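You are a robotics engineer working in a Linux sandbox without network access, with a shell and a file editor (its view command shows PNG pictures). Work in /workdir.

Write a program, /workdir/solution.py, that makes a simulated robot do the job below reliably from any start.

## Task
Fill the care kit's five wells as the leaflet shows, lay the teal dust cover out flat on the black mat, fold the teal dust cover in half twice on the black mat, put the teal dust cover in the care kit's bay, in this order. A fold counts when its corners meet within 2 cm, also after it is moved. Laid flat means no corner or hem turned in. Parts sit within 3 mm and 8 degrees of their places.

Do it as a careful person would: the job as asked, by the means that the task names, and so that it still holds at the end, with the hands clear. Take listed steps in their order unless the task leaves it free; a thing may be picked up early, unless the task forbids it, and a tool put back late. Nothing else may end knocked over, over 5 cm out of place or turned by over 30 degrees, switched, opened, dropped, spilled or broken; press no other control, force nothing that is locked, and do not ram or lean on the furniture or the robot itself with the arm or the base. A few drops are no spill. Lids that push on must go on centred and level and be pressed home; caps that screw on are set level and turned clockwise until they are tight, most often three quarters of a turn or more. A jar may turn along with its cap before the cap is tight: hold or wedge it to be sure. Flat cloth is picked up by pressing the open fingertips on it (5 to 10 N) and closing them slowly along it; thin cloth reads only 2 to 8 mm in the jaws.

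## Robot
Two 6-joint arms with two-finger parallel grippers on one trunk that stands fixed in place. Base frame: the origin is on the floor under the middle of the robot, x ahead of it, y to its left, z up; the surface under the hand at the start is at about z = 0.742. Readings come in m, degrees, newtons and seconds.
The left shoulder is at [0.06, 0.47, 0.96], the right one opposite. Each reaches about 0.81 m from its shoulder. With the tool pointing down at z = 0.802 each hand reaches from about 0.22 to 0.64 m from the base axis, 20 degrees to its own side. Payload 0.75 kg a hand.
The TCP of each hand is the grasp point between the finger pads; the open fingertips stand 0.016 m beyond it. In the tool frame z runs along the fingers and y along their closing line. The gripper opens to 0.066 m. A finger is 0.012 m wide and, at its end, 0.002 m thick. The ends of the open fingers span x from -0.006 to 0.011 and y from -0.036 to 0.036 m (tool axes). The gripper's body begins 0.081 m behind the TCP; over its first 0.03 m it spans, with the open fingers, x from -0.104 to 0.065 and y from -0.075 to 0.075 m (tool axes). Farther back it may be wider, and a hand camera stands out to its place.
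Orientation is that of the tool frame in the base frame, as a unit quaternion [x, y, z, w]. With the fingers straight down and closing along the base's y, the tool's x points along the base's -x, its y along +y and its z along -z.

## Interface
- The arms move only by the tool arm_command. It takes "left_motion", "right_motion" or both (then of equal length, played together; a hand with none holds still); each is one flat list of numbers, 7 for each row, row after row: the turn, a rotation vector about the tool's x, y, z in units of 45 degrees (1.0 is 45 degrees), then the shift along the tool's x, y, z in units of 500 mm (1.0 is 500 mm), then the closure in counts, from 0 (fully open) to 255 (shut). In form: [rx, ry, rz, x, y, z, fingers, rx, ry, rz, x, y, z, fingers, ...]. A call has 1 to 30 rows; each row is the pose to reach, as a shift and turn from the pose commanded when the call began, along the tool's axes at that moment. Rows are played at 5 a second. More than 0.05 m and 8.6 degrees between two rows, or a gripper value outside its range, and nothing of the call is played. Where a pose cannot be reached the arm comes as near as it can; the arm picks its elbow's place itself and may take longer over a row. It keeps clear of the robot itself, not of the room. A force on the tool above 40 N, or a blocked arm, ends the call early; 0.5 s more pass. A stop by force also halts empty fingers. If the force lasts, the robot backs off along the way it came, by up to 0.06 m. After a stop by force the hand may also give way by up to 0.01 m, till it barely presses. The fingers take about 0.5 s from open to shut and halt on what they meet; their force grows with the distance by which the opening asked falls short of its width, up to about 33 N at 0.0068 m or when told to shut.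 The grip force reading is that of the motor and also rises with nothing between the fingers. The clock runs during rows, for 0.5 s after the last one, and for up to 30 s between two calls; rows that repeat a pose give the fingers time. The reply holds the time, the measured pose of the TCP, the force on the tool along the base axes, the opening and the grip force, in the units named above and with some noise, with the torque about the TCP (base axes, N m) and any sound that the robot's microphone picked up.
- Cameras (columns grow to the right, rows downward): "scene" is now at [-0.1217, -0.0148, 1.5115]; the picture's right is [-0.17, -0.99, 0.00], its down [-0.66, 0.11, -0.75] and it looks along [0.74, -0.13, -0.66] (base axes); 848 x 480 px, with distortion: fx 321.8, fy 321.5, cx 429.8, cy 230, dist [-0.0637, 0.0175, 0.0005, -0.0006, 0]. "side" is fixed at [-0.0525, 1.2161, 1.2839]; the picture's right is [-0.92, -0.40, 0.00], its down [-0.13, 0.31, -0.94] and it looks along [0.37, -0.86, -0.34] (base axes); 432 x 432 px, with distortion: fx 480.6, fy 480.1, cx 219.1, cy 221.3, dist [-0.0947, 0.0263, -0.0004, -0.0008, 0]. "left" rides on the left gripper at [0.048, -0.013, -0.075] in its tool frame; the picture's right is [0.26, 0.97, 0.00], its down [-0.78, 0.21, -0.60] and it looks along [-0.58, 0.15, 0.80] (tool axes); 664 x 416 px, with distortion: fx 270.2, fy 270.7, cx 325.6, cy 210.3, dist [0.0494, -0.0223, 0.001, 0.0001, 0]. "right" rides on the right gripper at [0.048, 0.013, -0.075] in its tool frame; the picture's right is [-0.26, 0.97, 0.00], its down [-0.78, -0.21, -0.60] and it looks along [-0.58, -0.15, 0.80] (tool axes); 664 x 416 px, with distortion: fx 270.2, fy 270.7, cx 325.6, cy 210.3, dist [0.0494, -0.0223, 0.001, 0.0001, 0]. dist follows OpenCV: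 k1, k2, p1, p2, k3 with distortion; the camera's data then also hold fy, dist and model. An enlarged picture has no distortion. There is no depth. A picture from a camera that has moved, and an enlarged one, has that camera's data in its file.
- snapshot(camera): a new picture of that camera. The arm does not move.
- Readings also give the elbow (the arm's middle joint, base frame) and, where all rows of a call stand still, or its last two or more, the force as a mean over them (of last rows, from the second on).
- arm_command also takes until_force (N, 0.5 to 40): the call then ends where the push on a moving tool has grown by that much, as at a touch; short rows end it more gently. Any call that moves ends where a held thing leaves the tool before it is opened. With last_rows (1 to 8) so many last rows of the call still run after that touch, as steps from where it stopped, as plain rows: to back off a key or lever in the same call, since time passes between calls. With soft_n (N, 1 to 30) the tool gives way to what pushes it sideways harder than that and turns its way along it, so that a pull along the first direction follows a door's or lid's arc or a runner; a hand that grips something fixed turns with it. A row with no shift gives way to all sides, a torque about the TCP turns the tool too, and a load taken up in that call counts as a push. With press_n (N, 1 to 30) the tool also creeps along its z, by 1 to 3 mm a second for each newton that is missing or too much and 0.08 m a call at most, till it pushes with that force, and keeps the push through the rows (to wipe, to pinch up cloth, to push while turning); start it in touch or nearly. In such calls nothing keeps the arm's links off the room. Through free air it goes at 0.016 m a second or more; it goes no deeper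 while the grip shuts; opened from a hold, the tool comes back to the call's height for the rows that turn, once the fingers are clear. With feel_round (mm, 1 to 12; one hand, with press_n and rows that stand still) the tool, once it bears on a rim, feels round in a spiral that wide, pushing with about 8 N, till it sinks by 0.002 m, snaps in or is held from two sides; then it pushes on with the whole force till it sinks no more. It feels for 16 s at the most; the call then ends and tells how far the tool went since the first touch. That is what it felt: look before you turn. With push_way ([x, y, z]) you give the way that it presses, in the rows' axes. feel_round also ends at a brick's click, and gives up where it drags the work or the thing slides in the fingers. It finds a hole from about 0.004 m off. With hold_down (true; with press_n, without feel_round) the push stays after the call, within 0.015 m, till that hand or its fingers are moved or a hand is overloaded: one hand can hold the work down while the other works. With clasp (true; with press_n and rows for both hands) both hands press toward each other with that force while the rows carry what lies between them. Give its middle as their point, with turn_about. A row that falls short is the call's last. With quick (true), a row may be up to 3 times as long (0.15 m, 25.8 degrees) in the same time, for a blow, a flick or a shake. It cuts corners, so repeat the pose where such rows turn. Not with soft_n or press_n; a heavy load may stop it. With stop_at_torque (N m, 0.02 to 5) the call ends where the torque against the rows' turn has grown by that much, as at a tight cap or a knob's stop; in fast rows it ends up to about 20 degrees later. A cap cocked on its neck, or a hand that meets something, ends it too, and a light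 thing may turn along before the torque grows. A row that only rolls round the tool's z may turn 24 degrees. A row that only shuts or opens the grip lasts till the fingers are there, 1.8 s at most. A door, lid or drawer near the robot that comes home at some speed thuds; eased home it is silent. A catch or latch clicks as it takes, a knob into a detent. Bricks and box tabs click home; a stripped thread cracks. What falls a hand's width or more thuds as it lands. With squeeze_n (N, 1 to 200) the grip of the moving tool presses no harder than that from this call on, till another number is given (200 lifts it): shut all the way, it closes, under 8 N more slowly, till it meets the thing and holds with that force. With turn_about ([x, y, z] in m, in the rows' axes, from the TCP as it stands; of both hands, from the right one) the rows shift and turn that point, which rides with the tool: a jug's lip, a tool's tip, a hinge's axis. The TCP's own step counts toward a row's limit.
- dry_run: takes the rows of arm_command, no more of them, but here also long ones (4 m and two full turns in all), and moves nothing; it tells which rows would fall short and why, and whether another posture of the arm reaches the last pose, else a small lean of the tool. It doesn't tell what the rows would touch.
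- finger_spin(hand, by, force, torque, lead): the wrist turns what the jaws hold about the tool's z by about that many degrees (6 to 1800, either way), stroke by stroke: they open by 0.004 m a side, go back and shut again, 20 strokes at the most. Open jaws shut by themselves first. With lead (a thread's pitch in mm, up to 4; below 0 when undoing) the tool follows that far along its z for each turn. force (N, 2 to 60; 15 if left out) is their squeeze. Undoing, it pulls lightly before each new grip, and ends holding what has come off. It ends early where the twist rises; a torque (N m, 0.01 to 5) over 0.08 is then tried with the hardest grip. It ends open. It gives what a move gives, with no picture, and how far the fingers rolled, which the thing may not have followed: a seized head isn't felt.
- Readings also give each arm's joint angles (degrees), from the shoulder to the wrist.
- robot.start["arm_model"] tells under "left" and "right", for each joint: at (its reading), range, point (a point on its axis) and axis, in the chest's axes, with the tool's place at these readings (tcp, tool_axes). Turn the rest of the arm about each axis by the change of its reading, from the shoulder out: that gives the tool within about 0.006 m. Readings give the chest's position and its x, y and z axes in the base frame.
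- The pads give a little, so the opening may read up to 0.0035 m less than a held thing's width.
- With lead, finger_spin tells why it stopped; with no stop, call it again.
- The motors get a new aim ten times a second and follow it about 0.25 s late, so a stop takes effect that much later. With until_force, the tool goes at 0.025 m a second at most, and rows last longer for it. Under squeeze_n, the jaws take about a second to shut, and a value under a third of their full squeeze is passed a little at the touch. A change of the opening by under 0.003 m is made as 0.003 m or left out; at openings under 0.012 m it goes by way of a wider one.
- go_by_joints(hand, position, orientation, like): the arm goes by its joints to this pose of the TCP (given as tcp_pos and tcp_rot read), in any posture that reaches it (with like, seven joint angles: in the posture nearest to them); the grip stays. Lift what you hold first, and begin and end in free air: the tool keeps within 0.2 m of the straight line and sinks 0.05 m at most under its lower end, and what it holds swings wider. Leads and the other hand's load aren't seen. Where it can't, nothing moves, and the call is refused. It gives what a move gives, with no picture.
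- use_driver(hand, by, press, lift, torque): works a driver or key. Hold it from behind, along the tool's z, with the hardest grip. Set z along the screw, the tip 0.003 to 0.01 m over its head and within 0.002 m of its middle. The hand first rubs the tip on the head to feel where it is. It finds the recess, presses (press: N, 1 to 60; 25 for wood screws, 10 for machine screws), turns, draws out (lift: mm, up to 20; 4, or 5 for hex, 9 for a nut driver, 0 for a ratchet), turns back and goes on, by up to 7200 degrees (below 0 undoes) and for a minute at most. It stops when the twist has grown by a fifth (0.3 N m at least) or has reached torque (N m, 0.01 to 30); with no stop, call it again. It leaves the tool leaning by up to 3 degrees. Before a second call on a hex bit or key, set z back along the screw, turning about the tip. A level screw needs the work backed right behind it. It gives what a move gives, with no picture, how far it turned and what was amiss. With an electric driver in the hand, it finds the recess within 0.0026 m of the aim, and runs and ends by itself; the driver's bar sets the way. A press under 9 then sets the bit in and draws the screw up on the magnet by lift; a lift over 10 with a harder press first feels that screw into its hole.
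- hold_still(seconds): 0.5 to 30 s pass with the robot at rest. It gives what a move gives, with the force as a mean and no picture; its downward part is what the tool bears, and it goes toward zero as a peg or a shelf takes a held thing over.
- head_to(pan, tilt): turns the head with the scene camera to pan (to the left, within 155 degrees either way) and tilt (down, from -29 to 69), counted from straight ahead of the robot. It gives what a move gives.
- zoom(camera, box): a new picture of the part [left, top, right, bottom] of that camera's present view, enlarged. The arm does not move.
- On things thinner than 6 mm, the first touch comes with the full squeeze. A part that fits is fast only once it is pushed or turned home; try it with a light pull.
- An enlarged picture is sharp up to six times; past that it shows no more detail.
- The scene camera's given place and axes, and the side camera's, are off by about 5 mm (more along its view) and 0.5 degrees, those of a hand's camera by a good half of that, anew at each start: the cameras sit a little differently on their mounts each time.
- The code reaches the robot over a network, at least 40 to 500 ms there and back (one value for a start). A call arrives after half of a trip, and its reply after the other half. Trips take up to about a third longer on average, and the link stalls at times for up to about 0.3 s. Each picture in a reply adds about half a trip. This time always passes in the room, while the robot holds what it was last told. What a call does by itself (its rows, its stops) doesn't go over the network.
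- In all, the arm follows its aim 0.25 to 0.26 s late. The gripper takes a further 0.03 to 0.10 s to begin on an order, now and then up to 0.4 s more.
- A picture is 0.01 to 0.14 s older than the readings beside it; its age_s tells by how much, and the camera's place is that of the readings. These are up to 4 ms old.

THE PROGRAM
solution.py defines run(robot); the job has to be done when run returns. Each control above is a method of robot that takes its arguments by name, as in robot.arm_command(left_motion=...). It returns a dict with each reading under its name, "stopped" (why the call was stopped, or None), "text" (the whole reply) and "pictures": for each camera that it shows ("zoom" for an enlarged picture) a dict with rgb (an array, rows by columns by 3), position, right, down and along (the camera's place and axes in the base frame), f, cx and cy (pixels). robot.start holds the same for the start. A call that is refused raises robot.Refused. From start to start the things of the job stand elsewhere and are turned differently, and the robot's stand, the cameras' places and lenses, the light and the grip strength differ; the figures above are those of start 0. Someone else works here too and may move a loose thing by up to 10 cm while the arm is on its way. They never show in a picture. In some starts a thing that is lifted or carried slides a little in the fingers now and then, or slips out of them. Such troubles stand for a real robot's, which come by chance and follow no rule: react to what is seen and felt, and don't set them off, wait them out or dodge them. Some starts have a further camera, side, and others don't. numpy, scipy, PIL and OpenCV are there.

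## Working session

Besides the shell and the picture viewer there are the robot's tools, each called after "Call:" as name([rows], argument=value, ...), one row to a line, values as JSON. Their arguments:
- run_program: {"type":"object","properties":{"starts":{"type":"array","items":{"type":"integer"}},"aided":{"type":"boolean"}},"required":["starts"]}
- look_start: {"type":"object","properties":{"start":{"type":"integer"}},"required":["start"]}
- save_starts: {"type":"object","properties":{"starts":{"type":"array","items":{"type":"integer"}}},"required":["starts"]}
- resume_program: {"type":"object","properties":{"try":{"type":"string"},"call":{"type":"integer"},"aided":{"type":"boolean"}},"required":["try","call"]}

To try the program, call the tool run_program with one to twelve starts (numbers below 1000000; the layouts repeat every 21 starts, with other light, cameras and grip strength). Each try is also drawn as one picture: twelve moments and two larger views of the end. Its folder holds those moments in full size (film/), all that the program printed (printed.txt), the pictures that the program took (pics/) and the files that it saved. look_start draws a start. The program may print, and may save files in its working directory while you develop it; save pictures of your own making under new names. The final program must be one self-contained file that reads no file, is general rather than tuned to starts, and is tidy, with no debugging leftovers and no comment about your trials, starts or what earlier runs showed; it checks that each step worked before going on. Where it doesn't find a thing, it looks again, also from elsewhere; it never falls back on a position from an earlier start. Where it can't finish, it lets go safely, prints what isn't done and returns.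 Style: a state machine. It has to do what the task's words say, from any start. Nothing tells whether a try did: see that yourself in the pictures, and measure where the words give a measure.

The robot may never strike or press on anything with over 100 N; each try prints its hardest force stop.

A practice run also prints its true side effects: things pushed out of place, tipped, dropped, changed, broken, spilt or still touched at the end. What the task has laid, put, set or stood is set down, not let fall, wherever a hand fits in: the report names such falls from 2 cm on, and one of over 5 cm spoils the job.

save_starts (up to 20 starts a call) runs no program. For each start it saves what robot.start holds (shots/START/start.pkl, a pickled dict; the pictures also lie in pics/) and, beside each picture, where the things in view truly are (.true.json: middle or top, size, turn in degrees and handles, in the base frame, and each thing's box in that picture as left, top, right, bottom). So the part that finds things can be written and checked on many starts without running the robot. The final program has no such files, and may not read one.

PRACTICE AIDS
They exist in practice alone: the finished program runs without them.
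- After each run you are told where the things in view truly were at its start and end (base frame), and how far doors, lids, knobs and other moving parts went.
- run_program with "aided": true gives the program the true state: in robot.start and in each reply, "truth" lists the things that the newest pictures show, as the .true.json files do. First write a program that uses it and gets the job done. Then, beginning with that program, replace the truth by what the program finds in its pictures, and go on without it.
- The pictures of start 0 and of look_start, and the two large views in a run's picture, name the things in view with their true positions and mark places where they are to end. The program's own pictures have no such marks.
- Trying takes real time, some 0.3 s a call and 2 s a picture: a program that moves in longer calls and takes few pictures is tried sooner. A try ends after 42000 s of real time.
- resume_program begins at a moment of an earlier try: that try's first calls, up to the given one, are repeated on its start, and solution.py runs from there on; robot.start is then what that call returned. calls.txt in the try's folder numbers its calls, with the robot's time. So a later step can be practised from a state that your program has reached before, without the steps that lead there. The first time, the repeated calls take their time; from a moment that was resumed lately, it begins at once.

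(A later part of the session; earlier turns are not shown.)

```bash
cd /workdir
cd dev; cat p7_pinch.py; cat p7_stroke.py; sed -n 1,45p p8a_items.py
```

```text
# ---------------------------------------------------------------- handling the cloth

STIFFNESS = np.array([340.0, 340.0, 340.0, 100.0, 100.0, 100.0])  # N m a radian, for each joint
PRESS = 7.0
LAYER = 0.002
DECK = Block((0.0, 0.0), 0.895, half=(0.157, 0.8))  # the robot's own


class Slip(Trouble):
    """What a hand held has left it."""


class Pinch:
    """Where and how a hand pinches cloth.

    layers counts the cloth under the finger on the tool's -y and +y side; still is the side (-1 or 1) whose
    finger stays put while the other sweeps, or 0 if both move.
    """

    def __init__(self, point, azimuth, tilt, opening, layers, still=0, cost=0.0):
        self.point, self.azimuth, self.tilt, self.opening = np.array(point[:2], float), azimuth, tilt, opening
        self.layers, self.still, self.cost = layers, still, cost
        self.base = MAT_Z

    def pose(self, rise=0.0, opening=None):
        """The tool's pose once the jaws have closed to this opening."""
        opening = max(self.opening if opening is None else opening, 2 * LAYER * max(*self.layers, 1))
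        low, high = (max(LAYER * count - 0.001, 0.0006) for count in self.layers)
        bank = float(np.clip((high - low) / opening, -0.12, 0.12))
        centre = self.point + self.still * way(self.azimuth + 90) * (self.opening - opening) / 2
        level = (low + high) / 2 + self.still * (high - low - bank * opening) / 2
        level += 0.005 * abs(math.sin(math.radians(self.tilt)))
        return tip_pose(at(centre, self.base + level + rise), attitude(self.azimuth, self.tilt, math.degrees(bank)))

    def shut(self):
        """Where the fingers meet."""
        return self.point + self.still * way(self.azimuth + 90) * self.opening / 2


def azimuth_of(axes):
    return heading(axes[:, 1]) - 90


def upright(arm, tip, azimuth):
    """The pose with the fingers' ends at tip, as upright as the reach and as near the azimuth as the wrist allows."""
    bearing = arm.bearing(tip)
    return leaned(arm, np.asarray(tip, float), attitude(bearing + np.clip(wrap(azimuth - bearing), -120, 120)))


def pinch_options(arm, point, jaw_way, opening, layers, still, blocks, cost=0.0):
    """The ways, best first, in which the arm can pinch with jaws that close along jaw_way."""
    options = []
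    for flip in (1, -1):
        azimuth = jaw_way - 90 * flip
        swing = wrap(azimuth - arm.bearing(point))
        for tilt in (-40, -34, -28, -20, -10, 0, 10, 20, 28, 34, 40) if abs(swing) < 165 else ():
            plan = Pinch(point, azimuth, tilt, opening, layers[::flip], still * flip)
            stretch = [arm.stretch(*plan.pose(0.0, width)) for width in (opening, 0.0)]
            plan.cost = cost + (tilt / 25) ** 2 + (swing / 80) ** 2 + max(0, max(stretch) - 0.57) * 80
            if min(stretch) > 0.24 and max(stretch) < 0.588:
                options.append(plan)
    for plan in sorted(options, key=lambda plan: plan.cost):
        if hand_gap(plan.pose(), opening, blocks) > 0.005:
            q = arm.posture(*plan.pose())
            if q is not None and abs(q[5]) < 2.88 and q[4] > 0.3 and forearm_gap(arm, q, blocks) > 0.01:
                yield plan


def plan_pinch(arm, outline, spot, jaw_way, blocks, weight, facing):
    """The best way for this arm to pinch the cloth at the spot, with jaws closing about along jaw_way; or None.

    If facing is a point, the hand's azimuth has to be toward it.
    """
    plans = []
    for off in sorted(range(-60, 61, 10), key=abs):
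        cost = weight * (off / 20) ** 2
        if all(cost < plan.cost for plan in plans):
            point, opening = outline.bite(spot, jaw_way + off, 0.056)
            layers = (outline.inside(point + np.outer([-1, 1], way(jaw_way + off)) * opening / 2) > 0).astype(int)
            options = pinch_options(arm, point, jaw_way + off, opening, layers, layers[1] - layers[0], blocks, cost)
            plans += itertools.islice((plan for plan in options
                                       if facing is None or way(plan.azimuth) @ unit(facing[:2] - spot) > -0.1), 1)
    return min(plans, key=lambda plan: plan.cost, default=None)


def plan_tip_pinch(arm, outline, tip, blocks, facing=None):
    """A pinch astride a pointed tip, or across the edge of a blunt one."""
    pointed = tip.angle < 118
    spot = tip.point + tip.inward * (0.022 if tip.angle < 85 else 0.016)
    return plan_pinch(arm, outline, spot, heading(tip.inward) + 90 * pointed, blocks, 1.0 if pointed else 0.3, facing)


def holds(arm):
    return arm.grip > 250 and arm.opening > 0.0003


def pressing(arm, q, force, opening):
    """The row that holds the fingertips at this posture and presses them down; it leads the joints past their friction."""
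    pos, _, points, ways = arm.chain(q)
    levers, (sag, trail) = Arm.jacobian(pos, points, ways)[2], arm.play(q)
    return np.r_[q - sag - force * levers / STIFFNESS - trail * np.clip(levers / 0.15, -1, 1) * np.clip(force, 0, 1), counts(opening)]


def pinch(rig, plans, blocks, tries=1):
    """Presses the open fingertips down, closes them slowly and lifts a little; returns the hands that hold cloth."""
    travel(rig, {name: plan.pose(0.035) for name, plan in plans.items()}, blocks,
           {name: plan.opening for name, plan in plans.items()})
    empty = dict(plans)
    for left in reversed(range(tries)):
        touch_down(rig, empty)
        gather(rig, empty)
        lift_pinch(rig, empty)
        empty = {name: plan for name, plan in empty.items() if not holds(rig[name])}
        if not empty or not left:
            break
        hook("note", "pinch again", list(empty))
        for name, plan in empty.items():
            plan.opening = min(plan.opening + 0.005, 0.064)
            rig.jaws([name], plan.opening)
    return [name for name in plans if name not in empty]


def touch_down(rig, plans):
    """Lowers the open fingertips onto the cloth and presses them down."""
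    hook("hover", rig, plans)
    postures = rig.trace({name: [plan.pose()] for name, plan in plans.items()}, 0.035, 36)
    rig.send({name: rig.aims(name, postures[name]) + [pressing(rig[name], postures[name][-1], PRESS, plan.opening)]
              for name, plan in plans.items()})
    hook("down", rig, plans)


def draw_back(rig, name, plan, shift):
    """Moves the pressing fingertips, and the top layer with them, by this shift."""
    arm, start, goal = rig[name], rig[name].tip[:2], plan.point + shift
    for _ in range(4):
        left = length(shift) - (arm.tip[:2] - start) @ unit(shift)
        if left < 0.0015:
            break
        rows = []
        for _ in range(3):
            plan.point = plan.point + unit(shift) * left / 3
            rows.append(pressing(arm, arm.nearest(*plan.pose(), arm.q), 0.6 * PRESS, plan.opening))
        rig.send({name: rows})
    plan.point = goal
    return length(shift)


def gather(rig, plans):
    """Closes the pressing fingertips slowly."""
    tracks = {name: [] for name in plans}
    for name, plan in plans.items():
        q = rig[name].q
        for share in np.linspace(1, 0, 17)[1:]:
            q = rig[name].nearest(*plan.pose(0.0, share * plan.opening), q)
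            tracks[name].append(pressing(rig[name], q, PRESS * (0.4 + 0.5 * share), share * plan.opening))
    done = 0
    for least in range(1, 16, 2):
        if rig.send({name: track[done:] for name, track in tracks.items()}):
            break
        done = max(least, min(int(np.interp(-rig[name].opening, [-plan.opening, 0], [-1, 15])) for name, plan in plans.items()))
    hook("shut", rig, plans)


def lift_pinch(rig, plans, rise=0.035):
    rig.jaws(plans, 0.0)
    for _ in range(3):
        if rig.move({name: [plan.pose(rise, 0.0)] for name, plan in plans.items()}, speed=0.05, opening=0.0):
            break
    hook("lift", rig, plans)


def grip_ridge(rig, name, plan, point):
    """Opens the jaws over the ridge that they have raised, and shuts them on it at this point without pressing down."""
    rig.move({name: [plan.pose(0.004, 0.0)]}, 0.03)
    rig.move({name: [plan.pose(0.012, 0.0)]}, 0.02, opening=0.034)
    plan.point = point
    rig.move({name: [plan.pose(0.012, 0.0), plan.pose(0.004, 0.0)]}, 0.03)
    hook("astride", rig, {name: plan})
    rig.jaws([name], 0.0, 6)


def carry_along(rig, postures, holders=None):
    """Moves hands, of which these or all hold something, and goes on after a stop as long as they still hold it."""
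    for _ in range(4):
        arrived = rig.follow(postures)
        if not all(holds(rig[name]) for name in holders or postures):
            raise Slip("the load slipped out of the fingers")
        if arrived:
            return
        done = int(np.argmin(sum(length(np.array(track) - rig[name].q) for name, track in postures.items())))
        postures = {name: [rig[name].q] + track[min(done + 1, len(track) - 1):] for name, track in postures.items()}
    raise Trouble(f"the hand keeps being stopped: {rig.stopped}")


def carry(rig, paths, speed=0.13):
    carry_along(rig, rig.trace(paths, speed, 36))


def held_path(rig, pinches, steps):
    """Poses that carry what these pinches hold, taut and as one piece, through steps of (place, rise, turn)."""
    middle, paths = np.mean([plan.point for plan in pinches.values()], 0), {}
    for name, plan in pinches.items():
        arm, (pos, axes), paths[name] = rig[name], plan.pose(0.0, 0.0), []
        offset = plan.point - middle + 0.0013 * unit(plan.point - middle)
        for place, rise, turn in steps:
            tip = at(place, (pos + axes @ TIP)[2] + rise) + rot(UP * math.radians(turn)) @ at(offset, 0.0)
            swing = wrap(plan.azimuth - arm.bearing(plan.point)) + turn + arm.bearing(plan.point) - arm.bearing(tip)
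            twist = np.clip(swing, -155, 155) - swing
            paths[name].append(leaned(arm, tip, rot(UP * math.radians(turn + twist)) @ axes, 0.585))
    return paths


def let_go(rig, aways, opening=0.03):
    """Opens the jaws, each toward the given direction while its other finger stays put, and lifts them clear."""
    starts = {}
    for name, away in aways.items():
        axes = rig[name].pose[1]
        shift = axes[:, 1] * float(np.clip(3 * (at(away, 0.0) @ axes[:, 1]), -1, 1)) * opening / 2
        starts[name] = rig[name].tip + at(shift, max(shift[2], 0.0) + 0.001), axes
    rig.move({name: [leaned(rig[name], tip, axes, 0.588)] for name, (tip, axes) in starts.items()}, 0.02, opening=opening)
    rig.move({name: [leaned(rig[name], tip + at(aways[name] * out, up), axes, 0.588) for out, up in ((0.004, 0.025), (0.01, 0.06))]
              for name, (tip, axes) in starts.items()}, speed=0.08, opening=opening)


def flat_axes(side, direction, dip, roll=0.0):
    """Tool axes for a flat grip from the left or the right: one finger above the other, pointing down by dip."""
    return attitude(side * direction, 90 - dip) @ rot([0, 0, -side * math.radians(90 + roll)])


def flat_pose(tip, axes, opening):
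    """The pose that puts the end of the lower finger at tip."""
    return tip_pose(tip + axes[:, 1] * np.sign(axes[2, 1]) * opening / 2, axes)


def draw_out(rig, names, opening=0.018):
    """Opens leaning jaws above their lower fingers, and draws them back from the cloth."""
    paths = {}
    for name in names:
        tip, axes = rig[name].tip, rig[name].pose[1]
        tip = tip + axes[:, 1] * np.clip(3 * axes[2, 1], -1, 1) * opening / 2
        paths[name] = [leaned(rig[name], tip - back * axes[:, 2], axes, 0.588) for back in (0.0, 0.07)]
    rig.move({name: path[:1] for name, path in paths.items()}, 0.02, opening=opening)
    rig.move({name: path[1:] for name, path in paths.items()}, 0.06)


def pointing_in(arm, tip, dip, roll):
    """The pose at tip in which the fingers point across to the other side, as far as the reach allows."""
    for direction in range(-90, -44, 2):
        axes = flat_axes(SIDE[arm.name], direction, dip, roll)
        if arm.stretch(*tip_pose(tip, axes)) < 0.58:
            break
    return leaned(arm, np.asarray(tip), axes, 0.582)


class Stroke:
    """One finger pins the layers down, by bite inside a corner, while the other sweeps along the way out to its tip."""

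    def __init__(self, arm, corner, out, bite, layers, steepest, still, tilt):
        self.arm, self.corner, self.out, self.bite = arm, corner, out, bite
        self.steepest, self.still, self.tilt = math.radians(steepest), still, tilt
        self.pin, self.pile = corner - bite * out, min(LAYER * layers, 0.007)
        self.azimuth, self.widest = heading(out) + 90 * still, min(bite + 0.011, 0.062)

    def pose(self, opening, sweeping=0.0, rise=0.0):
        """The pose at this opening, with the sweeping finger so high above the mat, or as near to that as it comes."""
        bank = float(np.clip(math.atan2(self.pile - sweeping, max(opening, 0.004)), -self.steepest, self.steepest))
        height = self.pile - opening * math.sin(bank) / 2 + 0.002 * abs(math.sin(bank))
        height += 0.005 * abs(math.sin(math.radians(self.tilt))) + rise
        return tip_pose(at(self.pin + self.out * opening * math.cos(bank) / 2, MAT_Z + height),
                        attitude(self.azimuth, self.tilt, self.still * math.degrees(bank)))

    def carried(self, spot, height, turn):
        """The pose with the shut fingers at this spot, turned by so much and as upright as the reach allows."""
        return leaned(self.arm, at(spot, MAT_Z + height), attitude(self.azimuth + turn), 0.58)


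def plan_stroke(rig, name, corner, out, bite, layers, blocks, onward=None):
    """The best stroke for this hand at the corner; onward gives the poses that it must then be able to go through."""
    arm, options, bank = rig[name], [], min(6 * layers, 24)
    for off, share, still, tilt in itertools.product(range(-32, 33, 8), (1, 0.75, 0.5), (1, -1), range(-48, 49, 4)):
        stroke = Stroke(arm, corner, way(heading(out) + off), bite, layers, share * bank, still, tilt)
        swing = wrap(stroke.azimuth - arm.bearing(corner))
        if abs(swing) < 165 and arm.stretch(*stroke.pose(0.0)) < 0.588:
            poses = [stroke.pose(opening) for opening in (stroke.widest, 0.015, 0.0)]
            stretch = max(arm.stretch(*pose) for pose in poses)
            cost = (off / 14) ** 2 + 4 * (1 - share) + (tilt / 25) ** 2 + (swing / 80) ** 2 + 80 * max(stretch - 0.57, 0)
            options += [(cost, stroke, poses)] * bool(stretch < 0.588)
    for bend, (_, stroke, poses) in itertools.product((0.5, 0.3), sorted(options, key=lambda option: option[0])):
        if any(hand_gap(pose, opening, blocks) < 0.004 or least_gap([DECK], pose[0] + BODY_POINTS @ pose[1].T) < 0.02
               for pose, opening in zip(poses, (stroke.widest, 0.015, 0.0))):
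            continue
        postures = [arm.posture(*pose) for pose in poses]
        if all(q is not None and abs(q[5]) < 2.88 and q[4] > bend and forearm_gap(arm, q, blocks) > 0.01 for q in postures):
            try:
                if onward is not None:
                    rig.trace({name: onward(stroke)}, 0.2, 60, {name: postures[-1]})
                return stroke
            except Trouble:
                continue
    raise Trouble(f"the {name} hand cannot work at the corner at {np.round(corner, 3)}")


def play_strokes(rig, strokes, keys):
    """Takes the hands through keys of (rows to get there, share of the widest opening, the sweeping finger's
    height over the pinning one or None for on the mat, height of both, force)."""
    tracks, shares = {}, []
    for name, stroke in strokes.items():
        arm, postures = rig[name], [rig[name].q]
        marks = np.array([(share, 0.0 if over is None else stroke.pile + over, *rest) for _, share, over, *rest in keys])
        steps = np.vstack([np.linspace(a, b, key[0] + 1)[1:] for a, b, key in zip(marks, marks[1:], keys[1:])])
        for share, sweeping, rise, _ in steps:
            q = arm.solve(*stroke.pose(share * stroke.widest, sweeping, rise), postures[-1])
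            postures.append(postures[-1] if q is None else q)
        tracks[name], shares = rig.aims(name, postures), steps[:, 0]
        for row, q, (share, _, _, force) in zip(tracks[name], postures[1:], steps):
            pos, _, points, ways = arm.chain(q)
            row[:6] -= force * Arm.jacobian(pos, points, ways)[2] / STIFFNESS
            row[6] = counts(share * stroke.widest)
    done = 0
    while done < len(shares) and not rig.send({name: track[done:] for name, track in tracks.items()}):
        reached = np.mean([rig[name].opening / stroke.widest for name, stroke in strokes.items()])
        done = max(done + 3, int(np.argmin(abs(shares - reached))))


def scoop(rig, stroke, blocks, least):
    """Sweeps the jaws shut along the mat until they hold cloth of at least this thickness; False if they never do."""
    name, strokes = stroke.arm.name, {stroke.arm.name: stroke}
    travel(rig, {name: stroke.pose(stroke.widest, 0.0, 0.03)}, blocks, stroke.widest)
    play_strokes(rig, strokes, [(0, 1, None, 0.03, 0), (5, 1, None, 0, 0), (1, 1, None, 0, PRESS)])
    for _ in range(3):
        hook("stroke", rig, strokes, "down")
        play_strokes(rig, strokes, [(0, 1, None, 0, PRESS), (14, 0, None, 0, 0.7 * PRESS)])
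        rig.jaws([name], 0.0)
        hook("stroke", rig, strokes, "shut")
        if stroke.arm.opening > least:
            return True
        play_strokes(rig, strokes, [(0, 0, 0, 0, 3), (6, 1, 0.008, 0, 4), (2, 1, None, 0, PRESS)])
    return False


def iron(rig, strokes, blocks):
    """Pins the cloth with shut fingers and opens them, so that one strokes the corner out flat."""
    travel(rig, {name: stroke.pose(0.0, stroke.pile, 0.04) for name, stroke in strokes.items()}, blocks, 0.0, 0.8)
    play_strokes(rig, strokes, [(0, 0, 0, 0.04, 0), (5, 0, 0, 0, 0), (1, 0, 0, 0, PRESS)])
    play_strokes(rig, strokes, [(0, 0, 0, 0, PRESS), (3, 0.3, 0.003, 0, PRESS), (7, 1, 0.003, 0, PRESS)])
    rig.move({name: [stroke.pose(stroke.widest, stroke.pile, 0.045)] for name, stroke in strokes.items()}, 0.08)
    hook("stroke", rig, strokes, "ironed")

# ---------------------------------------------------------------- the job

STRIP_TURN = 12.0  # the strip lies so far off the y axis that both hands reach its middle
CREASE_AT, PACKET_FROM = np.array([0.48, 0.1]), np.array([0.275, -0.025])
INSET, CREASE_INSET, HEM_INSET, HEM_TILT, BARING = 0.026, 0.013, 0.011, 34, 0.016
STAGGER, PEG, CREASE_OPENING = 0.0084, 0.022, 0.05
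# Laying down cloth that hangs by 0.15 m: how far the hands have still to go, and their height.
DRAPE = ((0.225, 0.16), (0.215, 0.143), (0.185, 0.127), (0.14, 0.105), (0.09, 0.072), (0.049, 0.034), (0.03, 0.014), (0.02, 0.01),
         (0.0, 0.008))
# Trailing the packet into the bay: places to the left of the bay's middle, and the hand's heights there.
INTO_BAY = (-0.094, -0.088, -0.07, -0.03, 0.17, 0.3), (0.013, 0.03, 0.053, 0.075, 0.075, 0.035)
SPINE_IN_BAY, TRAIL = np.array([-0.02, -0.094]), 0.18


class Job:
    def __init__(self, robot):
        self.rig = Rig(robot)
        self.mat = None
        self.blocks = []
        self.holder = None
        self.lays = self.rounds = 0
        self.span = None
        self.cloth = None
        self.missed = []
        self.kit, self.leaflet, self.heap_block = None, [], []
        self.places, self.packed, self.tries = {}, set(), collections.Counter()
        self.number = self.move = self.load = self.direction = None
        self.far = self.tail = None
        self.ironed = False

    def rest_pose(self, name):
        arm = self.rig[name]
        bearing = SIDE[name] * 30
        return at(arm.shoulder[:2] + 0.28 * way(bearing), 1.06), attitude(bearing)

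    def survey(self):
        rig = self.rig
        for name in HANDS:
            rig.jump(name, rig[name].posture(*self.rest_pose(name)))
        for pan, tilt in ((0, 48), (-15, 44), (15, 44), (0, 56)):
            rig.turn_head(pan, tilt)
            mat = find_mat(rig.look("scene"))
            if mat is None:
                continue
```

```bash
cd /workdir/dev; cat hooksm.py exp52.py; cat devkit.py | head -150
```

```text
_hook=hook
def hook(*a):
    try: hook1(*a)
    except Trouble as e: print('hook',e)
    except Exception:
        import traceback; print(traceback.format_exc())
def seen(job): return job.rig.robot.thing('cover') is not None
def four(job):
    """near-left(top), far-left(bottom), near-right, far-right"""
    return mine(job)[job.order]
def I(a): return (np.asarray(a)*1e3).round().astype(int).tolist()
def ws(job): return [round(job.rig[h].opening*1e3,1) for h in (job.far,OTHER[job.far])]
def ctx(job): return dict(far=getattr(job,'far',None),mat=(job.mat.centre,job.mat.turn),C=four(job) if seen(job) and hasattr(job,'order') else None)
def around(p,dx,dy,zs): return np.array([[p[0]+a,p[1]+b,z] for a in(-dx,dx) for b in(-dy,dy) for z in zs])
def ridge_frame(job):
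    rig=job.rig
    if job.second:
        H,O=rig[OTHER[job.far]].tip,rig[job.far].tip; e=unit((H-O)[:2]); return H,e,-normal_of(e)
    L,R=rig['left'].tip,rig['right'].tip; e=unit((L-R)[:2]); return (L+R)/2,e,-normal_of(e)
def hook1(kind,*a):
    job=JOB; rig=job.rig
    if kind=='flat':
        C=mine(job); job.order=[int(np.argmax(C[:,:2]@v)) for v in ((-1,1),(1,1),(-1,-1),(1,-1))]; job.second=False; C=four(job)
        print('F flat z',I(C[:,2]-MAT_Z),'sides',I(length(C[[0,2,0,1]]-C[[1,3,2,3]])))
    elif kind in('ridge','pairs'):
        tag=a[1]+('2' if job.second and a[1][-1]!='2' else ''); m=(rig['left'].tip+rig['right'].tip)/2
        if tag=='ridge': keep(job,rig.enlarge(around(m,.17,.25,(MAT_Z,m[2]))),tag,**ctx(job))
        elif tag in('half','hanging'): return
        elif tag=='laid': rig.look('scene')
        elif tag=='hanging2': keep(job,rig.enlarge(around(m,.04,.13,(m[2]+.02,m[2]-.25))),tag,**ctx(job))
        elif tag=='laid2': rig.look('scene')
        else:
            keep(job,rig.enlarge(around(m,.12,.25,(MAT_Z,m[2]))),tag,**ctx(job))
        o,e,n=ridge_frame(job); C=four(job)
        print('F %-8s'%tag,'ridge-wise',I((C[:,:2]-o[:2])@e),'cross',I((C[:,:2]-o[:2])@n),'z',I(C[:,2]-MAT_Z),ws(job))
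    elif kind=='strip':
        _,along,out,P=a; job.second=True; C=four(job); job.frame=(P[1],out,along)
        print('F strip    out',I((C[:,:2]-P[1])@out),'along',I((C[:,:2]-P[1])@along),'z',I(C[:,2]-MAT_Z),'width',I((P[1]-P[0])@out),'skew',I((P[1]-P[0])@along),P[0].round(3))
    elif kind=='tent':
        P=a[1]; h=OTHER[job.far]; o,out,along=job.frame
        keep(job,rig.enlarge(around(o-.06*out,.09,.08,(MAT_Z,MAT_Z+.02))),'tent',**ctx(job)); C=four(job)
        print('F tent     out',I((C[:,:2]-o)@out),'along',I((C[:,:2]-o)@along),ws(job))
    elif kind in('hover','down','shut','lift','astride','opened','over'):
        _,P=a
        if getattr(job,'second',0):
            for h,p in P.items():
                tag=kind+('O' if h==job.far else 'H'); (h!=job.far and kind in('down','opened','astride')) and keep(job,rig.look(h),tag,**ctx(job))
                if kind!='hover': print('   ',tag,'off',I(rig[h].pose[0]-p.pose(.035*(kind=='lift'),None if kind=='down' else 0)[0]),'w %.1f'%(rig[h].opening*1e3),lean(rig,h))
    elif kind=='stack':
        tag=a[1]; job.second=False
        if tag=='laid': keep(job,rig.look('right'),'laid')
        C=four(job); c=C.mean(0); gap=length(C[:,None]-C[None]).max(); plan=length(C[:,None,:2]-C[None,:,:2]).max()
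        print('F %-8s'%tag,I(C-at(c,MAT_Z)),'GAP %.0f plan %.0f'%(gap*1e3,plan*1e3),'' if tag=='mat' else 'from bay %s'%I(c[:2]-job.kit.bay))
        if gap<.08 and tag!='laid': keep(job,rig.enlarge(around(c,.06,.09,(MAT_Z,))),'stack'+tag,**ctx(job))
    elif kind=='stroke':
        _,S,tag=a
        for n,s in S.items():
            if tag=='down': print('  STROKE',n,s.corner,'out %.0f az %.0f tilt %d steep %.0f'%(heading(s.out),s.azimuth,s.tilt,np.degrees(s.steepest)))
            if tag=='shut': keep(job,rig.look(n),'scoop'); print('    shut tip',I(rig[n].tip-at(s.pin,MAT_Z)),'w %.1f'%(rig[n].opening*1e3))
    elif kind=='see':
        _,cam,tag=a; keep(job,cam,tag,**ctx(job)); print('SEE',tag,rig.robot.n,corners_txt(rig.robot),'area',job.cloth and round(job.cloth.area,4))
        if tag in('packet','strip'): print('   rect',job.cloth.rectangle())
        if tag=='inspect': job.second=False
    else: _hook(kind,*a)
_flat=Job.lies_flat
Job.lies_flat=lambda self,cloth,slack: cloth.area>.975*CLOTH.prod() and (_flat(self,cloth,.022) or self.ironed)
def run(robot):
    global JOB,PEG,CREASE_OPENING
    spy,job,rig=quick_setup(robot); JOB=job; PICS.clear()
    V=((.020,.046),(.028,.046),(.020,.054),(.028,.054))
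    k=variant('r110'); job.blocks=dev_blocks(job); clear_items(job); limit=spy.t+480; state='inspect'
    while spy.t<limit and state:
        PEG,CREASE_OPENING=V[k%4]; print('F CYCLE',V[k%4]); k+=1
        if drive(job,state,limit+60,('fold_once',))!='fold_once': return
        state=drive(job,'fold_once',limit+250,('recover','inspect'))
        job.second=False
        if state is None:
            job.tail=mine(job)[:,:2].mean(0); state='unfold'

# ================= DEV
import pickle, time, os, json, io, glob
np.set_printoptions(precision=4,suppress=True,linewidth=200)
class Spy:
    def __init__(s,robot): s._r=robot; s.start=robot.start; s.Refused=robot.Refused; s.n=0; s.truth=robot.start.get('truth'); s.t=robot.start.get('t',0); s.last=robot.start
    def __getattr__(s,k):
        f=getattr(s._r,k)
        def g(**kw):
            s.n+=1; r=f(**kw)
            if r.get('truth'): s.truth=r['truth']
            if 't' in r: s.t=r['t']; s.last=r
            if r.get('stopped'): print('   [stopped]',s.n,r['stopped'])
            for line in str(r.get('text','')).split('\n'):
                if 'out of reach' in line and k!='dry_run': print('   [reply]',s.n,line[:200])
            for key in r:
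                if 'short' in key or 'sound' in key or 'hear' in key: print('   [reply]',s.n,key,r[key])
            return r
        return g
    def thing(s,n):
        for t in s.truth or []:
            if n in t['name']: return t
LOG=[]
def keep(job,cam,tag,**kw):
    d=dict(cam.__dict__); d.update(tag=tag,n=job.rig.robot.n,truth=job.rig.robot.truth,poses={h:(*job.rig[h].pose,job.rig[h].opening) for h in HANDS},**kw)
    with open('log.pkl','ab') as f: pickle.dump(d,f)
    return cam
def start_key(robot):
    s=robot.start['pictures']['scene']; return '%.1f_%.1f_%.1f'%(s['f'],s['cx'],s['cy'])
def ckpt(job,**kw):
    rig=job.rig; spy=rig.robot; rig.robot=None; head=rig.head
    if head is not None: rig.head=copy.copy(head); rig.head.rgb=None
    with open('ckpt_%d.pkl'%spy.n,'wb') as f: pickle.dump(dict(key=np.r_[spy.t,spy.last['left_tcp_pos'],spy.last['right_tcp_pos']],n=spy.n,blob=dumps(job),kw=kw),f)
    rig.robot=spy; rig.head=head
class _P(pickle.Pickler):
    def persistent_id(s,o):
        if isinstance(o,type) and globals().get(o.__name__) is o and o.__module__==Job.__module__: return o.__name__
class _U(pickle.Unpickler):
    def persistent_load(s,n): return globals()[n]
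def dumps(o):
    b=io.BytesIO(); _P(b,protocol=2).dump(o); return b.getvalue()
def loads(b): return _U(io.BytesIO(b)).load()
def resumed(robot):
    st=robot.start; key=np.r_[st['t'],st['left_tcp_pos'],st['right_tcp_pos']]; best=None
    for fn in glob.glob('/workdir/runs/*/ckpt_*.pkl'):
        d=pickle.load(open(fn,'rb')); e=abs(d['key']-key)@np.r_[.01,np.ones(6)]
        if best is None or e<best[0]: best=e,fn,d
    print('resumed from',best[:2]); job=loads(best[2]['blob']); spy=Spy(robot); spy.n=best[2]['n']; job.rig.robot=spy; job.rig.note(dict(st,stopped=None)); job.kw=best[2]['kw']
    return spy,job,job.rig
def use_cal(job,fn):
    d=pickle.load(open(fn,'rb')); rig=job.rig
    for h in HANDS: rig[h].fit=d[h]
    job.mat=Mat(*d['mat']); rig.head_turn,rig.head_shift=d['head']; rig.look('scene')
def quick_setup(robot):
    if robot.start['t']>0: return resumed(robot)
    spy=Spy(robot); job=Job(spy); rig=job.rig; fn='/workdir/dev/cache/cal_%s.pkl'%start_key(robot)
    job.survey()
    if os.path.exists(fn): use_cal(job,fn)
    else:
        job.calibrate(); d={h:rig[h].fit for h in HANDS}; d['mat']=(job.mat.centre,job.mat.turn); d['head']=(rig.head_turn,rig.head_shift)
        pickle.dump(d,open('cal_%s.pkl'%start_key(robot),'wb'))
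    return spy,job,rig
def dev_blocks(job):
    c=job.mat.centre; job.kit=Kit([.3285,c[1]-.395],0)
    return [job.kit.block]+[block_of(ITEMS[k],job.kit.seat(k)) for k in range(5)]+(find_leaflet(job.rig.head,job.mat) or [Block(c+[.33,0.03],.85,half=(.1,.25)),Block(c+[.37,0.03],1.01,half=(.08,.25))])
def gaps(job,tag):
    t=job.rig.robot.thing('cover')
    if t is None: return print(tag,'no truth')
    C=np.array(t['own_corners']); D=length(C[:,None]-C[None]); P=length(C[:,None,:2]-C[None,:,:2])
    print('G %-9s n%d t%.0f top %.3f rel %s max %.0f plan %.0f sides %s w %s'%(tag,job.rig.robot.n,job.rig.robot.t,t['top_z'],np.round((C-np.r_[C[:,:2].mean(0),MAT_Z])*1e3).astype(int).tolist(),D.max()*1e3,P.max()*1e3,np.round(length(C-np.roll(C,-1,0))*1e3).astype(int),[round(job.rig[h].opening*1e3,1) for h in HANDS]))
def mine(job):
    """true corners in the program's frame"""
    C=own(job.rig.robot); c=job.mat.centre[1]; c=min((.12,.07,-.08,-.18),key=lambda v:abs(v-c)); return np.c_[job.mat.place(C[:,:2]-[.48,c]),C[:,2]]
def frame(job,tag,origin=None,bay=False):
    if job.rig.robot.thing('cover') is None or job.along is None or tag in('ridge','hanging'): return
    C=mine(job); F=np.array([job.along,job.out]) if not(bay or tag=='laid') else np.array([[0,1],[-SIDE[job.turner],0]])
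    o=C[:,:2].mean(0) if origin is None else origin[:2]; R=np.c_[(C[:,:2]-o)@F.T,C[:,2]-MAT_Z]*1e3
    if tag=='strip':
        i=int(np.argmin(C[:,0])); job.order=[i,i^1,3-(i^1),3-i]
    R=R[getattr(job,'order',[0,1,2,3])]; print('F %-8s'%tag,R.round().astype(int).tolist(),'w',[round(job.rig[h].opening*1e3,1) for h in HANDS])
def own(spy): return np.array(spy.thing('cover')['own_corners'])
def status(rig,h,goal=None,tag=''):
    a=rig[h]; p,R=a.pose
    print('%s n%d t%.1f %s tip'%(tag,rig.robot.n,rig.robot.t,h[0]),a.tip,'' if goal is None else 'err %s %s dq %s'%(((p-goal[0])*1e3).round(1),np.degrees(rotvec(R@goal[1].T)).round(1),np.degrees(a.q-a.solve(*goal,a.q)).round(2)),'F',a.force,'w',a.opening,lean(rig,h))

import builtins
def print(*a,**k):
    with open('out.txt','a') as f: builtins.print(*a,**k,file=f)
def cover(spy):
    t=spy.thing('cover')
    return None if t is None else 'open %.2f top %.3f corners %s'%(t['lies_open'],t['top_z'],t['own_corners'])
_send=Rig.send
def _logged_send(self,tracks,**o):
    ok=_send(self,tracks,**o)
    with open('joints.pkl','ab') as f:
        pickle.dump(dict(n=self.robot.n,ok=ok,moved=list(tracks),**{h:(self[h].aim.copy(),self[h].q.copy(),self[h].force,np.array(self.robot.last[h+'_torque']),self[h].adrift,self[h].jacobian(*[self[h].chain(self[h].q)[i] for i in (0,2,3)]),self[h].load(*[self[h].chain(self[h].q)[i] for i in (0,2,3)])) for h in HANDS}),f)
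    return ok
Rig.send=_logged_send
def variant(tag):
    for k in range(100):
        try: os.mkdir('/workdir/dev/cache/var_%s_%d'%(tag,k)); return k
        except FileExistsError: pass
def lean(rig,h): R=rig[h].pose[1]; return 'bank %.2f tilt %.2f'%(np.degrees(np.arcsin(R[2,1])),np.degrees(np.arcsin(R[2,0])))
def corners_txt(spy):
    t=spy.thing('cover')
    if t is None: return None
    C=np.array(t['own_corners']); return 'open %.2f top %.3f %s sides %s diag %s'%(t['lies_open'],t['top_z'],C.tolist(),length(C-np.roll(C,-1,0)).round(3),length(C[:2]-C[2:]).round(3))
PICS={'hover':False,'down':False,'lift':True}
def item_truth(spy,k):
    t=spy.thing(('tub','bottle','tap tube','gun','vial')[k] if k else 'grease tub'); return t and (t['centre'],t['tilt'])
def in_hand(job):
    t=item_truth(job.rig.robot,job.number); l=job.load
    return t and 'true-believed %s tilt %s believed %.1f'%(((np.array(t[0])-middle_of(l.item,l.place))*1e3).round(0),t[1],np.degrees(np.arccos(min(1,l.place.axis[2]))))
def hook(kind,*a):
    if kind=='kit': job,cam,sh=a; keep(job,cam,'kit'); print('  kit',job.kit.centre,round(job.kit.turn,2),sh.round(2),'true bay',(job.rig.robot.thing('bay') or {}).get('top'))
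    elif kind=='left': keep(a[0],a[1],'left')
    elif kind=='seated' and (length(a[2])>.004 or a[3]<.38): job,k,d,sh=a; print('  seated?',k,(d*1e3).round(1),round(sh,2),item_truth(job.rig.robot,k))
    elif kind=='found':
        job,k,f=a
        if job.places[k].axis[2]<.99 or max(x[0] for x in f)<1.5: print('  found',k,[round(x[0],2) for x in f],job.places[k],item_truth(job.rig.robot,k))
    elif kind=='plan': v=a[0].move; print('  PLAN',a[0].number,v.name,'packs' if v.packs else v.goal,'lean %.0f az %.0f > %.0f'%(np.degrees(np.arccos(min(1,-v.take[2,2]))),azimuth_of(v.take),azimuth_of(v.put)))
    elif kind=='grasp': job,cam,p,q,sh=a; keep(job,cam,'grasp%d%s'%(job.number,job.move.name[0])); print('  hover shift',((q.foot-p.foot)*1e3).round(1),'share %.2f'%sh,q.axis,item_truth(job.rig.robot,job.number))
    elif kind=='at': job,pose=a; print('  at err',((job.load.arm.pose[0]-pose[0])*1e3).round(1),'hold',job.load.foot,job.load.axis)
    elif kind=='over': job,cam=a; keep(job,cam,'over%d%s'%(job.number,job.move.name[0]),load=tuple(job.load.place)); print('  over w %.4f'%job.load.arm.opening,in_hand(job))
    elif kind=='review': l,m,f,sw=a; print('  review match %.2f slide %.1f swing %d'%(m,(f-l.foot)@l.axis*1e3,sw))
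    elif kind in('held','home'):
        job=a[0]; cam=a[1]; keep(job,cam,'%s%d%s'%(kind,job.number,job.move.name[0]),load=tuple(job.load.place)); print('  ',kind,in_hand(job))
    elif kind=='astray': rig,h,q=a; print('  ASTRAY',h,np.degrees(rig[h].q-q).round(1))
    elif kind=='wells': job,k,sh=a; print('  wells',((k.seat(job.number).foot-job.kit.seat(job.number).foot)*1e3).round(1),round(k.turn-job.kit.turn,2),sh.round(2))
    elif kind=='lowered': job,p=a; l=job.load; print('  lowered %.3f err'%p.foot[2],((l.place.foot-p.foot)*1e3).round(1),'tilt',np.degrees(l.place.axis[:2]).round(1),'F',l.arm.force,'w',l.arm.opening)
    elif kind=='felt': print('  FELT',in_hand(a[0]))
    elif kind in('hover','down','shut','lift'):
        rig,P=a
        for h,p in P.items():
            if kind=='hover': print('  PINCH',h,'cost %.2f'%p.cost,p.point,'w %.3f az %.0f tilt %.0f'%(p.opening,p.azimuth,p.tilt),p.layers,p.still)
            else: status(rig,h,None,'  '+kind+' off %s'%((rig[h].pose[0]-p.pose(.035*(kind=='lift'),None if kind=='down' else 0)[0])*1e3).round(1))
            if PICS.get(kind): keep(JOB,rig.look(h),kind+h[0])
    elif kind=='open':
        rig,P=a; print('  opened',corners_txt(rig.robot))
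        for h in P: keep(JOB,rig.look(h),kind+h[0])
    elif kind=='see':
        job,cam,tag=a; keep(job,cam,tag); print('SEE',tag,job.rig.robot.n,corners_txt(job.rig.robot),'area',job.cloth and round(job.cloth.area,4))
        if tag in('strip','rough','packet'): gaps(job,tag); print('   rect',job.cloth.rectangle())
    elif kind=='stage': gaps(a[0],a[1]); frame(a[0],a[1])
    elif kind=='note': print('  ',*a)
    elif kind=='eye':
        job,h,tag=a; keep(job,job.rig.look(h),tag,along=job.along,out=job.out,turner=h,mat=(job.mat.centre,job.mat.turn)); frame(job,tag,job.rig[h].tip)
    elif kind=='both':
        job,h,tag=a; tip=job.rig[h].tip; kw=dict(along=job.along,out=job.out,tail=job.tail,turner=h,mat=(job.mat.centre,job.mat.turn))
        keep(job,job.rig.enlarge(np.array([tip+[dx,dy,dz] for dx in(-.08,.08) for dy in(-.1,.1) for dz in(-.02,.03)])),tag+'H',**kw)
```

```bash
cd /workdir; for s in 2 5 7 8 10 11; do echo "== $s"; grep -E "^F (CYCLE|ridge |strip|ridge2|half2|hanging2|laid2|mat|bay)|TROUBLE|SLIP|bare|shutH|shutO|astrideH|liftH|liftO|stopped" runs/110_start$s/out.txt | cut -c1-190 | awk '/F CYCLE/{n++} n==1' | grep -A30 "^F ridge " | head -22; done
```

```text
== 2
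F ridge    ridge-wise [225, 216, -206, -217] cross [-99, 147, -120, 148] z [11, 9, 1, 5] [2.0, 2.2]
F strip    out [-62, -12, -42, -13] along [226, 222, -205, -216] z [13, 0, 3, 3] width 171 skew -5 [ 0.487 -0.099]
   bare 0.0395
    shutO off [-1, -1, -2] w 3.0 bank -0.10 tilt -0.05
    shutH off [-1, 0, 1] w 10.5 bank 0.09 tilt -34.09
    astrideH off [-1, 0, 8] w 20.0 bank 0.02 tilt -33.83
    liftO off [-1, -1, -2] w 2.0 bank 0.05 tilt 0.09
    liftH off [-1, 1, 0] w 11.2 bank 0.08 tilt -33.73
F ridge2   ridge-wise [-50, 3, -8, 23] cross [197, 202, -181, -188] z [11, -1, 3, 2] [2.0, 11.2]
F half2    ridge-wise [-46, 4, 0, 30] cross [162, 172, -148, -153] z [16, -1, 3, 3] [2.0, 11.2]
F hanging2 ridge-wise [-28, 4, -6, 16] cross [20, 9, -9, 13] z [53, 37, 58, 56] [2.0, 11.2]
F laid2    ridge-wise [-23, 13, 4, 36] cross [-161, -202, -190, -187] z [10, 2, 5, 5] [2.0, 11.2]
F mat      [[21, -33, 10], [-17, 7, 2], [-5, -3, 4], [1, 29, 4]] GAP 65 plan 65 
F bay      [[-27, 13, 3], [7, 18, 8], [-6, -15, 6], [26, -16, 8]] GAP 60 plan 60 from bay [40, 96]
== 5
F ridge    ridge-wise [217, 223, -219, -211] cross [-115, 151, -119, 142] z [1, 3, 1, 19] [2.1, 2.1]
F strip    out [-43, -13, -42, -11] along [214, 221, -218, -216] z [3, 4, 8, 1] width 175 skew 0 [ 0.488 -0.103]
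   bare 0.0305
   [stopped] 144 stopped in row 4 (left hand): the held thing left the tool; the commanded pose is now the measured one
    shutO off [-3, 1, -2] w 5.9 bank -0.13 tilt 0.20
    shutH off [1, 2, -1] w 2.8 bank 0.32 tilt -33.97
    astrideH off [0, 2, 5] w 20.3 bank 0.49 tilt -33.92
    liftO off [-1, -2, -5] w 2.4 bank -0.46 tilt 0.19
    liftH off [0, 3, -4] w 2.1 bank 0.42 tilt -33.33
F ridge2   ridge-wise [-10, 23, -28, 4] cross [193, 200, -200, -200] z [3, 3, 8, 1] [2.4, 2.1]
F half2    ridge-wise [-15, 17, -15, 16] cross [161, 169, -168, -167] z [3, 5, 7, 1] [2.4, 2.1]
F hanging2 ridge-wise [-24, 17, -23, 5] cross [11, 9, -7, 10] z [45, 41, 43, 39] [2.4, 2.1]
F laid2    ridge-wise [-13, 25, -7, 19] cross [-202, -199, -202, -201] z [1, 1, 12, 3] [2.4, 2.1]
F mat      [[-7, -18, 1], [7, 18, 1], [-4, -13, 11], [3, 13, 3]] GAP 38 plan 38 
TROUBLE the fingers do not get hold of the whole packet
== 7
F ridge    ridge-wise [216, 215, -218, -215] cross [-120, 127, -118, 150] z [8, 19, 1, 2] [2.2, 3.5]
F strip    out [-42, -17, -38, -6] along [214, 221, -218, -217] z [9, 1, 2, 1] width 176 skew 1 [ 0.493 -0.105]
   bare 0.0295
   [stopped] 106 stopped in row 8 (left hand): the held thing left the tool; the commanded pose is now the measured one
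   [stopped] 107 stopped in row 9 (left hand): the held thing left the tool; the commanded pose is now the measured one
    shutO off [-1, -1, -1] w 7.7 bank -0.20 tilt 0.02
    shutH off [1, 1, 0] w 2.5 bank 0.32 tilt -34.03
    astrideH off [0, 1, 4] w 20.5 bank 0.28 tilt -33.80
    liftO off [-1, -1, -3] w 1.9 bank -0.02 tilt 0.21
    liftH off [-1, 2, -6] w 2.0 bank 0.57 tilt -33.29
F ridge2   ridge-wise [-14, 10, -25, 10] cross [190, 199, -198, -200] z [10, 1, 3, 1] [1.9, 2.0]
F half2    ridge-wise [-8, 15, -19, 15] cross [158, 166, -166, -169] z [9, 1, 3, 1] [1.9, 2.0]
F hanging2 ridge-wise [-22, 7, -32, 10] cross [18, 2, -9, 0] z [49, 46, 45, 40] [1.8, 2.0]
F laid2    ridge-wise [-20, 7, -19, 19] cross [-200, -161, -205, -201] z [5, 6, 12, 2] [1.8, 2.0]
F mat      [[-13, -14, 4], [32, 2, 6], [-16, -12, 13], [-3, 25, 5]] GAP 51 plan 50 
F bay      [[-11, 6, 3], [9, -18, 21], [-15, 10, 17], [17, 3, 30]] GAP 39 plan 37 from bay [46, 100]
== 8
F ridge    ridge-wise [219, 220, -218, -217] cross [-117, 153, -118, 148] z [3, 2, 1, 1] [1.9, 2.2]
F strip    out [-42, -13, -43, -23] along [216, 218, -218, -215] z [6, 3, 3, 18] width 174 skew 2 [0.486 0.101]
   bare 0.03
   [stopped] 91 stopped in row 15 (right hand): the held thing left the tool; the commanded pose is now the measured one
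   [stopped] 92 stopped in row 4 (right hand): the held thing left the tool; the commanded pose is now the measured one
   [stopped] 93 stopped in row 3 (right hand): the held thing left the tool; the commanded pose is now the measured one
    shutO off [0, 1, -1] w 8.4 bank 0.20 tilt 0.06
    shutH off [1, 0, 2] w 2.5 bank -0.17 tilt -34.56
    astrideH off [-2, -3, 3] w 27.9 bank -0.59 tilt -33.65
    liftO off [0, 1, -3] w 1.9 bank 0.29 tilt 0.12
    liftH off [-1, -2, -5] w 2.2 bank -0.74 tilt -33.46
F ridge2   ridge-wise [-4, 25, -9, 12] cross [179, 179, -188, -181] z [6, 2, 2, 18] [1.9, 2.2]
F half2    ridge-wise [5, 35, -5, 12] cross [151, 149, -155, -150] z [7, 1, 2, 17] [1.9, 2.2]
F hanging2 ridge-wise [-2, 28, -3, 16] cross [12, -18, -22, -25] z [58, 58, 54, 60] [1.9, 2.2]
F laid2    ridge-wise [4, 39, -6, 28] cross [195, 185, 199, 181] z [9, 2, 1, 1] [1.9, 2.5]
F mat      [[3, 11, 10], [-10, -21, 2], [7, 24, 1], [0, -14, 1]] GAP 48 plan 48 
F bay      [[1, -12, 13], [-19, 0, 5], [25, 14, 3], [-8, -3, 3]] GAP 46 plan 46 from bay [-93, 97]
== 10
F ridge    ridge-wise [217, 215, -219, -219] cross [-117, 150, -114, 129] z [1, 2, 1, 15] [3.4, 2.0]
F strip    out [-34, -6, -53, -20] along [216, 218, -220, -219] z [5, 1, 3, 1] width 177 skew -1 [ 0.497 -0.103]
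   bare 0.0325
   [stopped] 167 stopped in row 3 (left hand): the held thing left the tool; the commanded pose is now the measured one
   [stopped] 168 stopped in row 3 (left hand): the held thing left the tool; the commanded pose is now the measured one
    shutO off [-1, 0, 0] w 8.5 bank 0.19 tilt -0.00
    shutH off [1, 1, 1] w 2.0 bank 0.35 tilt -34.50
    astrideH off [-1, 1, 4] w 27.5 bank 0.12 tilt -33.68
    liftO off [-1, -1, -5] w 2.0 bank -0.45 tilt 0.46
    liftH off [-1, 4, -7] w 2.0 bank 0.98 tilt -33.49
F ridge2   ridge-wise [-11, 21, -31, 2] cross [194, 193, -202, -201] z [4, 1, 6, 1] [2.0, 2.0]
F half2    ridge-wise [-11, 21, -18, 15] cross [166, 166, -170, -166] z [5, 3, 5, 1] [2.0, 2.0]
F hanging2 ridge-wise [-14, 23, -16, 9] cross [11, 9, -17, 1] z [45, 46, 49, 44] [1.7, 2.0]
F laid2    ridge-wise [2, 38, -6, 22] cross [-202, -191, -204, -199] z [2, 1, 10, 1] [2.0, 2.4]
F mat      [[-6, -10, 2], [14, 21, 1], [-9, -18, 10], [2, 8, 1]] GAP 46 plan 45 
TROUBLE the fingers do not get hold of the whole packet
== 11
F ridge    ridge-wise [211, 219, -213, -217] cross [-135, 134, -111, 137] z [1, 12, 10, 3] [2.1, 2.0]
F strip    out [-7, -10, -27, -13] along [214, 219, -210, -218] z [4, 1, 11, 1] width 162 skew 0 [ 0.495 -0.103]
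   bare 0.0
   [stopped] 116 stopped in row 3 (left hand): the held thing left the tool; the commanded pose is now the measured one
    shutO off [0, -1, -1] w 2.0 bank -0.04 tilt 0.24
    shutH off [-2, -1, 0] w 2.0 bank 0.08 tilt -34.31
    astrideH off [-1, 0, 5] w 19.7 bank 0.38 tilt -33.83
    liftO off [-1, 0, -5] w 1.8 bank -0.41 tilt 0.29
    liftH off [0, 2, -5] w 2.8 bank 0.86 tilt -33.81
F ridge2   ridge-wise [2, 5, 1, 20] cross [194, 204, -173, -186] z [4, 1, 12, 1] [1.8, 2.8]
F half2    ridge-wise [-6, -5, 1, 21] cross [162, 174, -138, -149] z [6, 1, 12, 1] [1.8, 2.8]
F hanging2 ridge-wise [-6, -10, -2, 21] cross [13, -1, -11, 5] z [55, 50, 65, 53] [1.7, 2.7]
F laid2    ridge-wise [15, 14, 23, 46] cross [-187, -188, -176, -183] z [1, 4, 11, 1] [1.4, 2.8]
F mat      [[-6, -8, 1], [-7, -9, 4], [7, -3, 11], [6, 21, 1]] GAP 33 plan 33 
F bay      [[-6, 2, 3], [-7, 4, 7], [-7, -8, 15], [19, 3, 3]] GAP 31 plan 28 from bay [32, 102]
```

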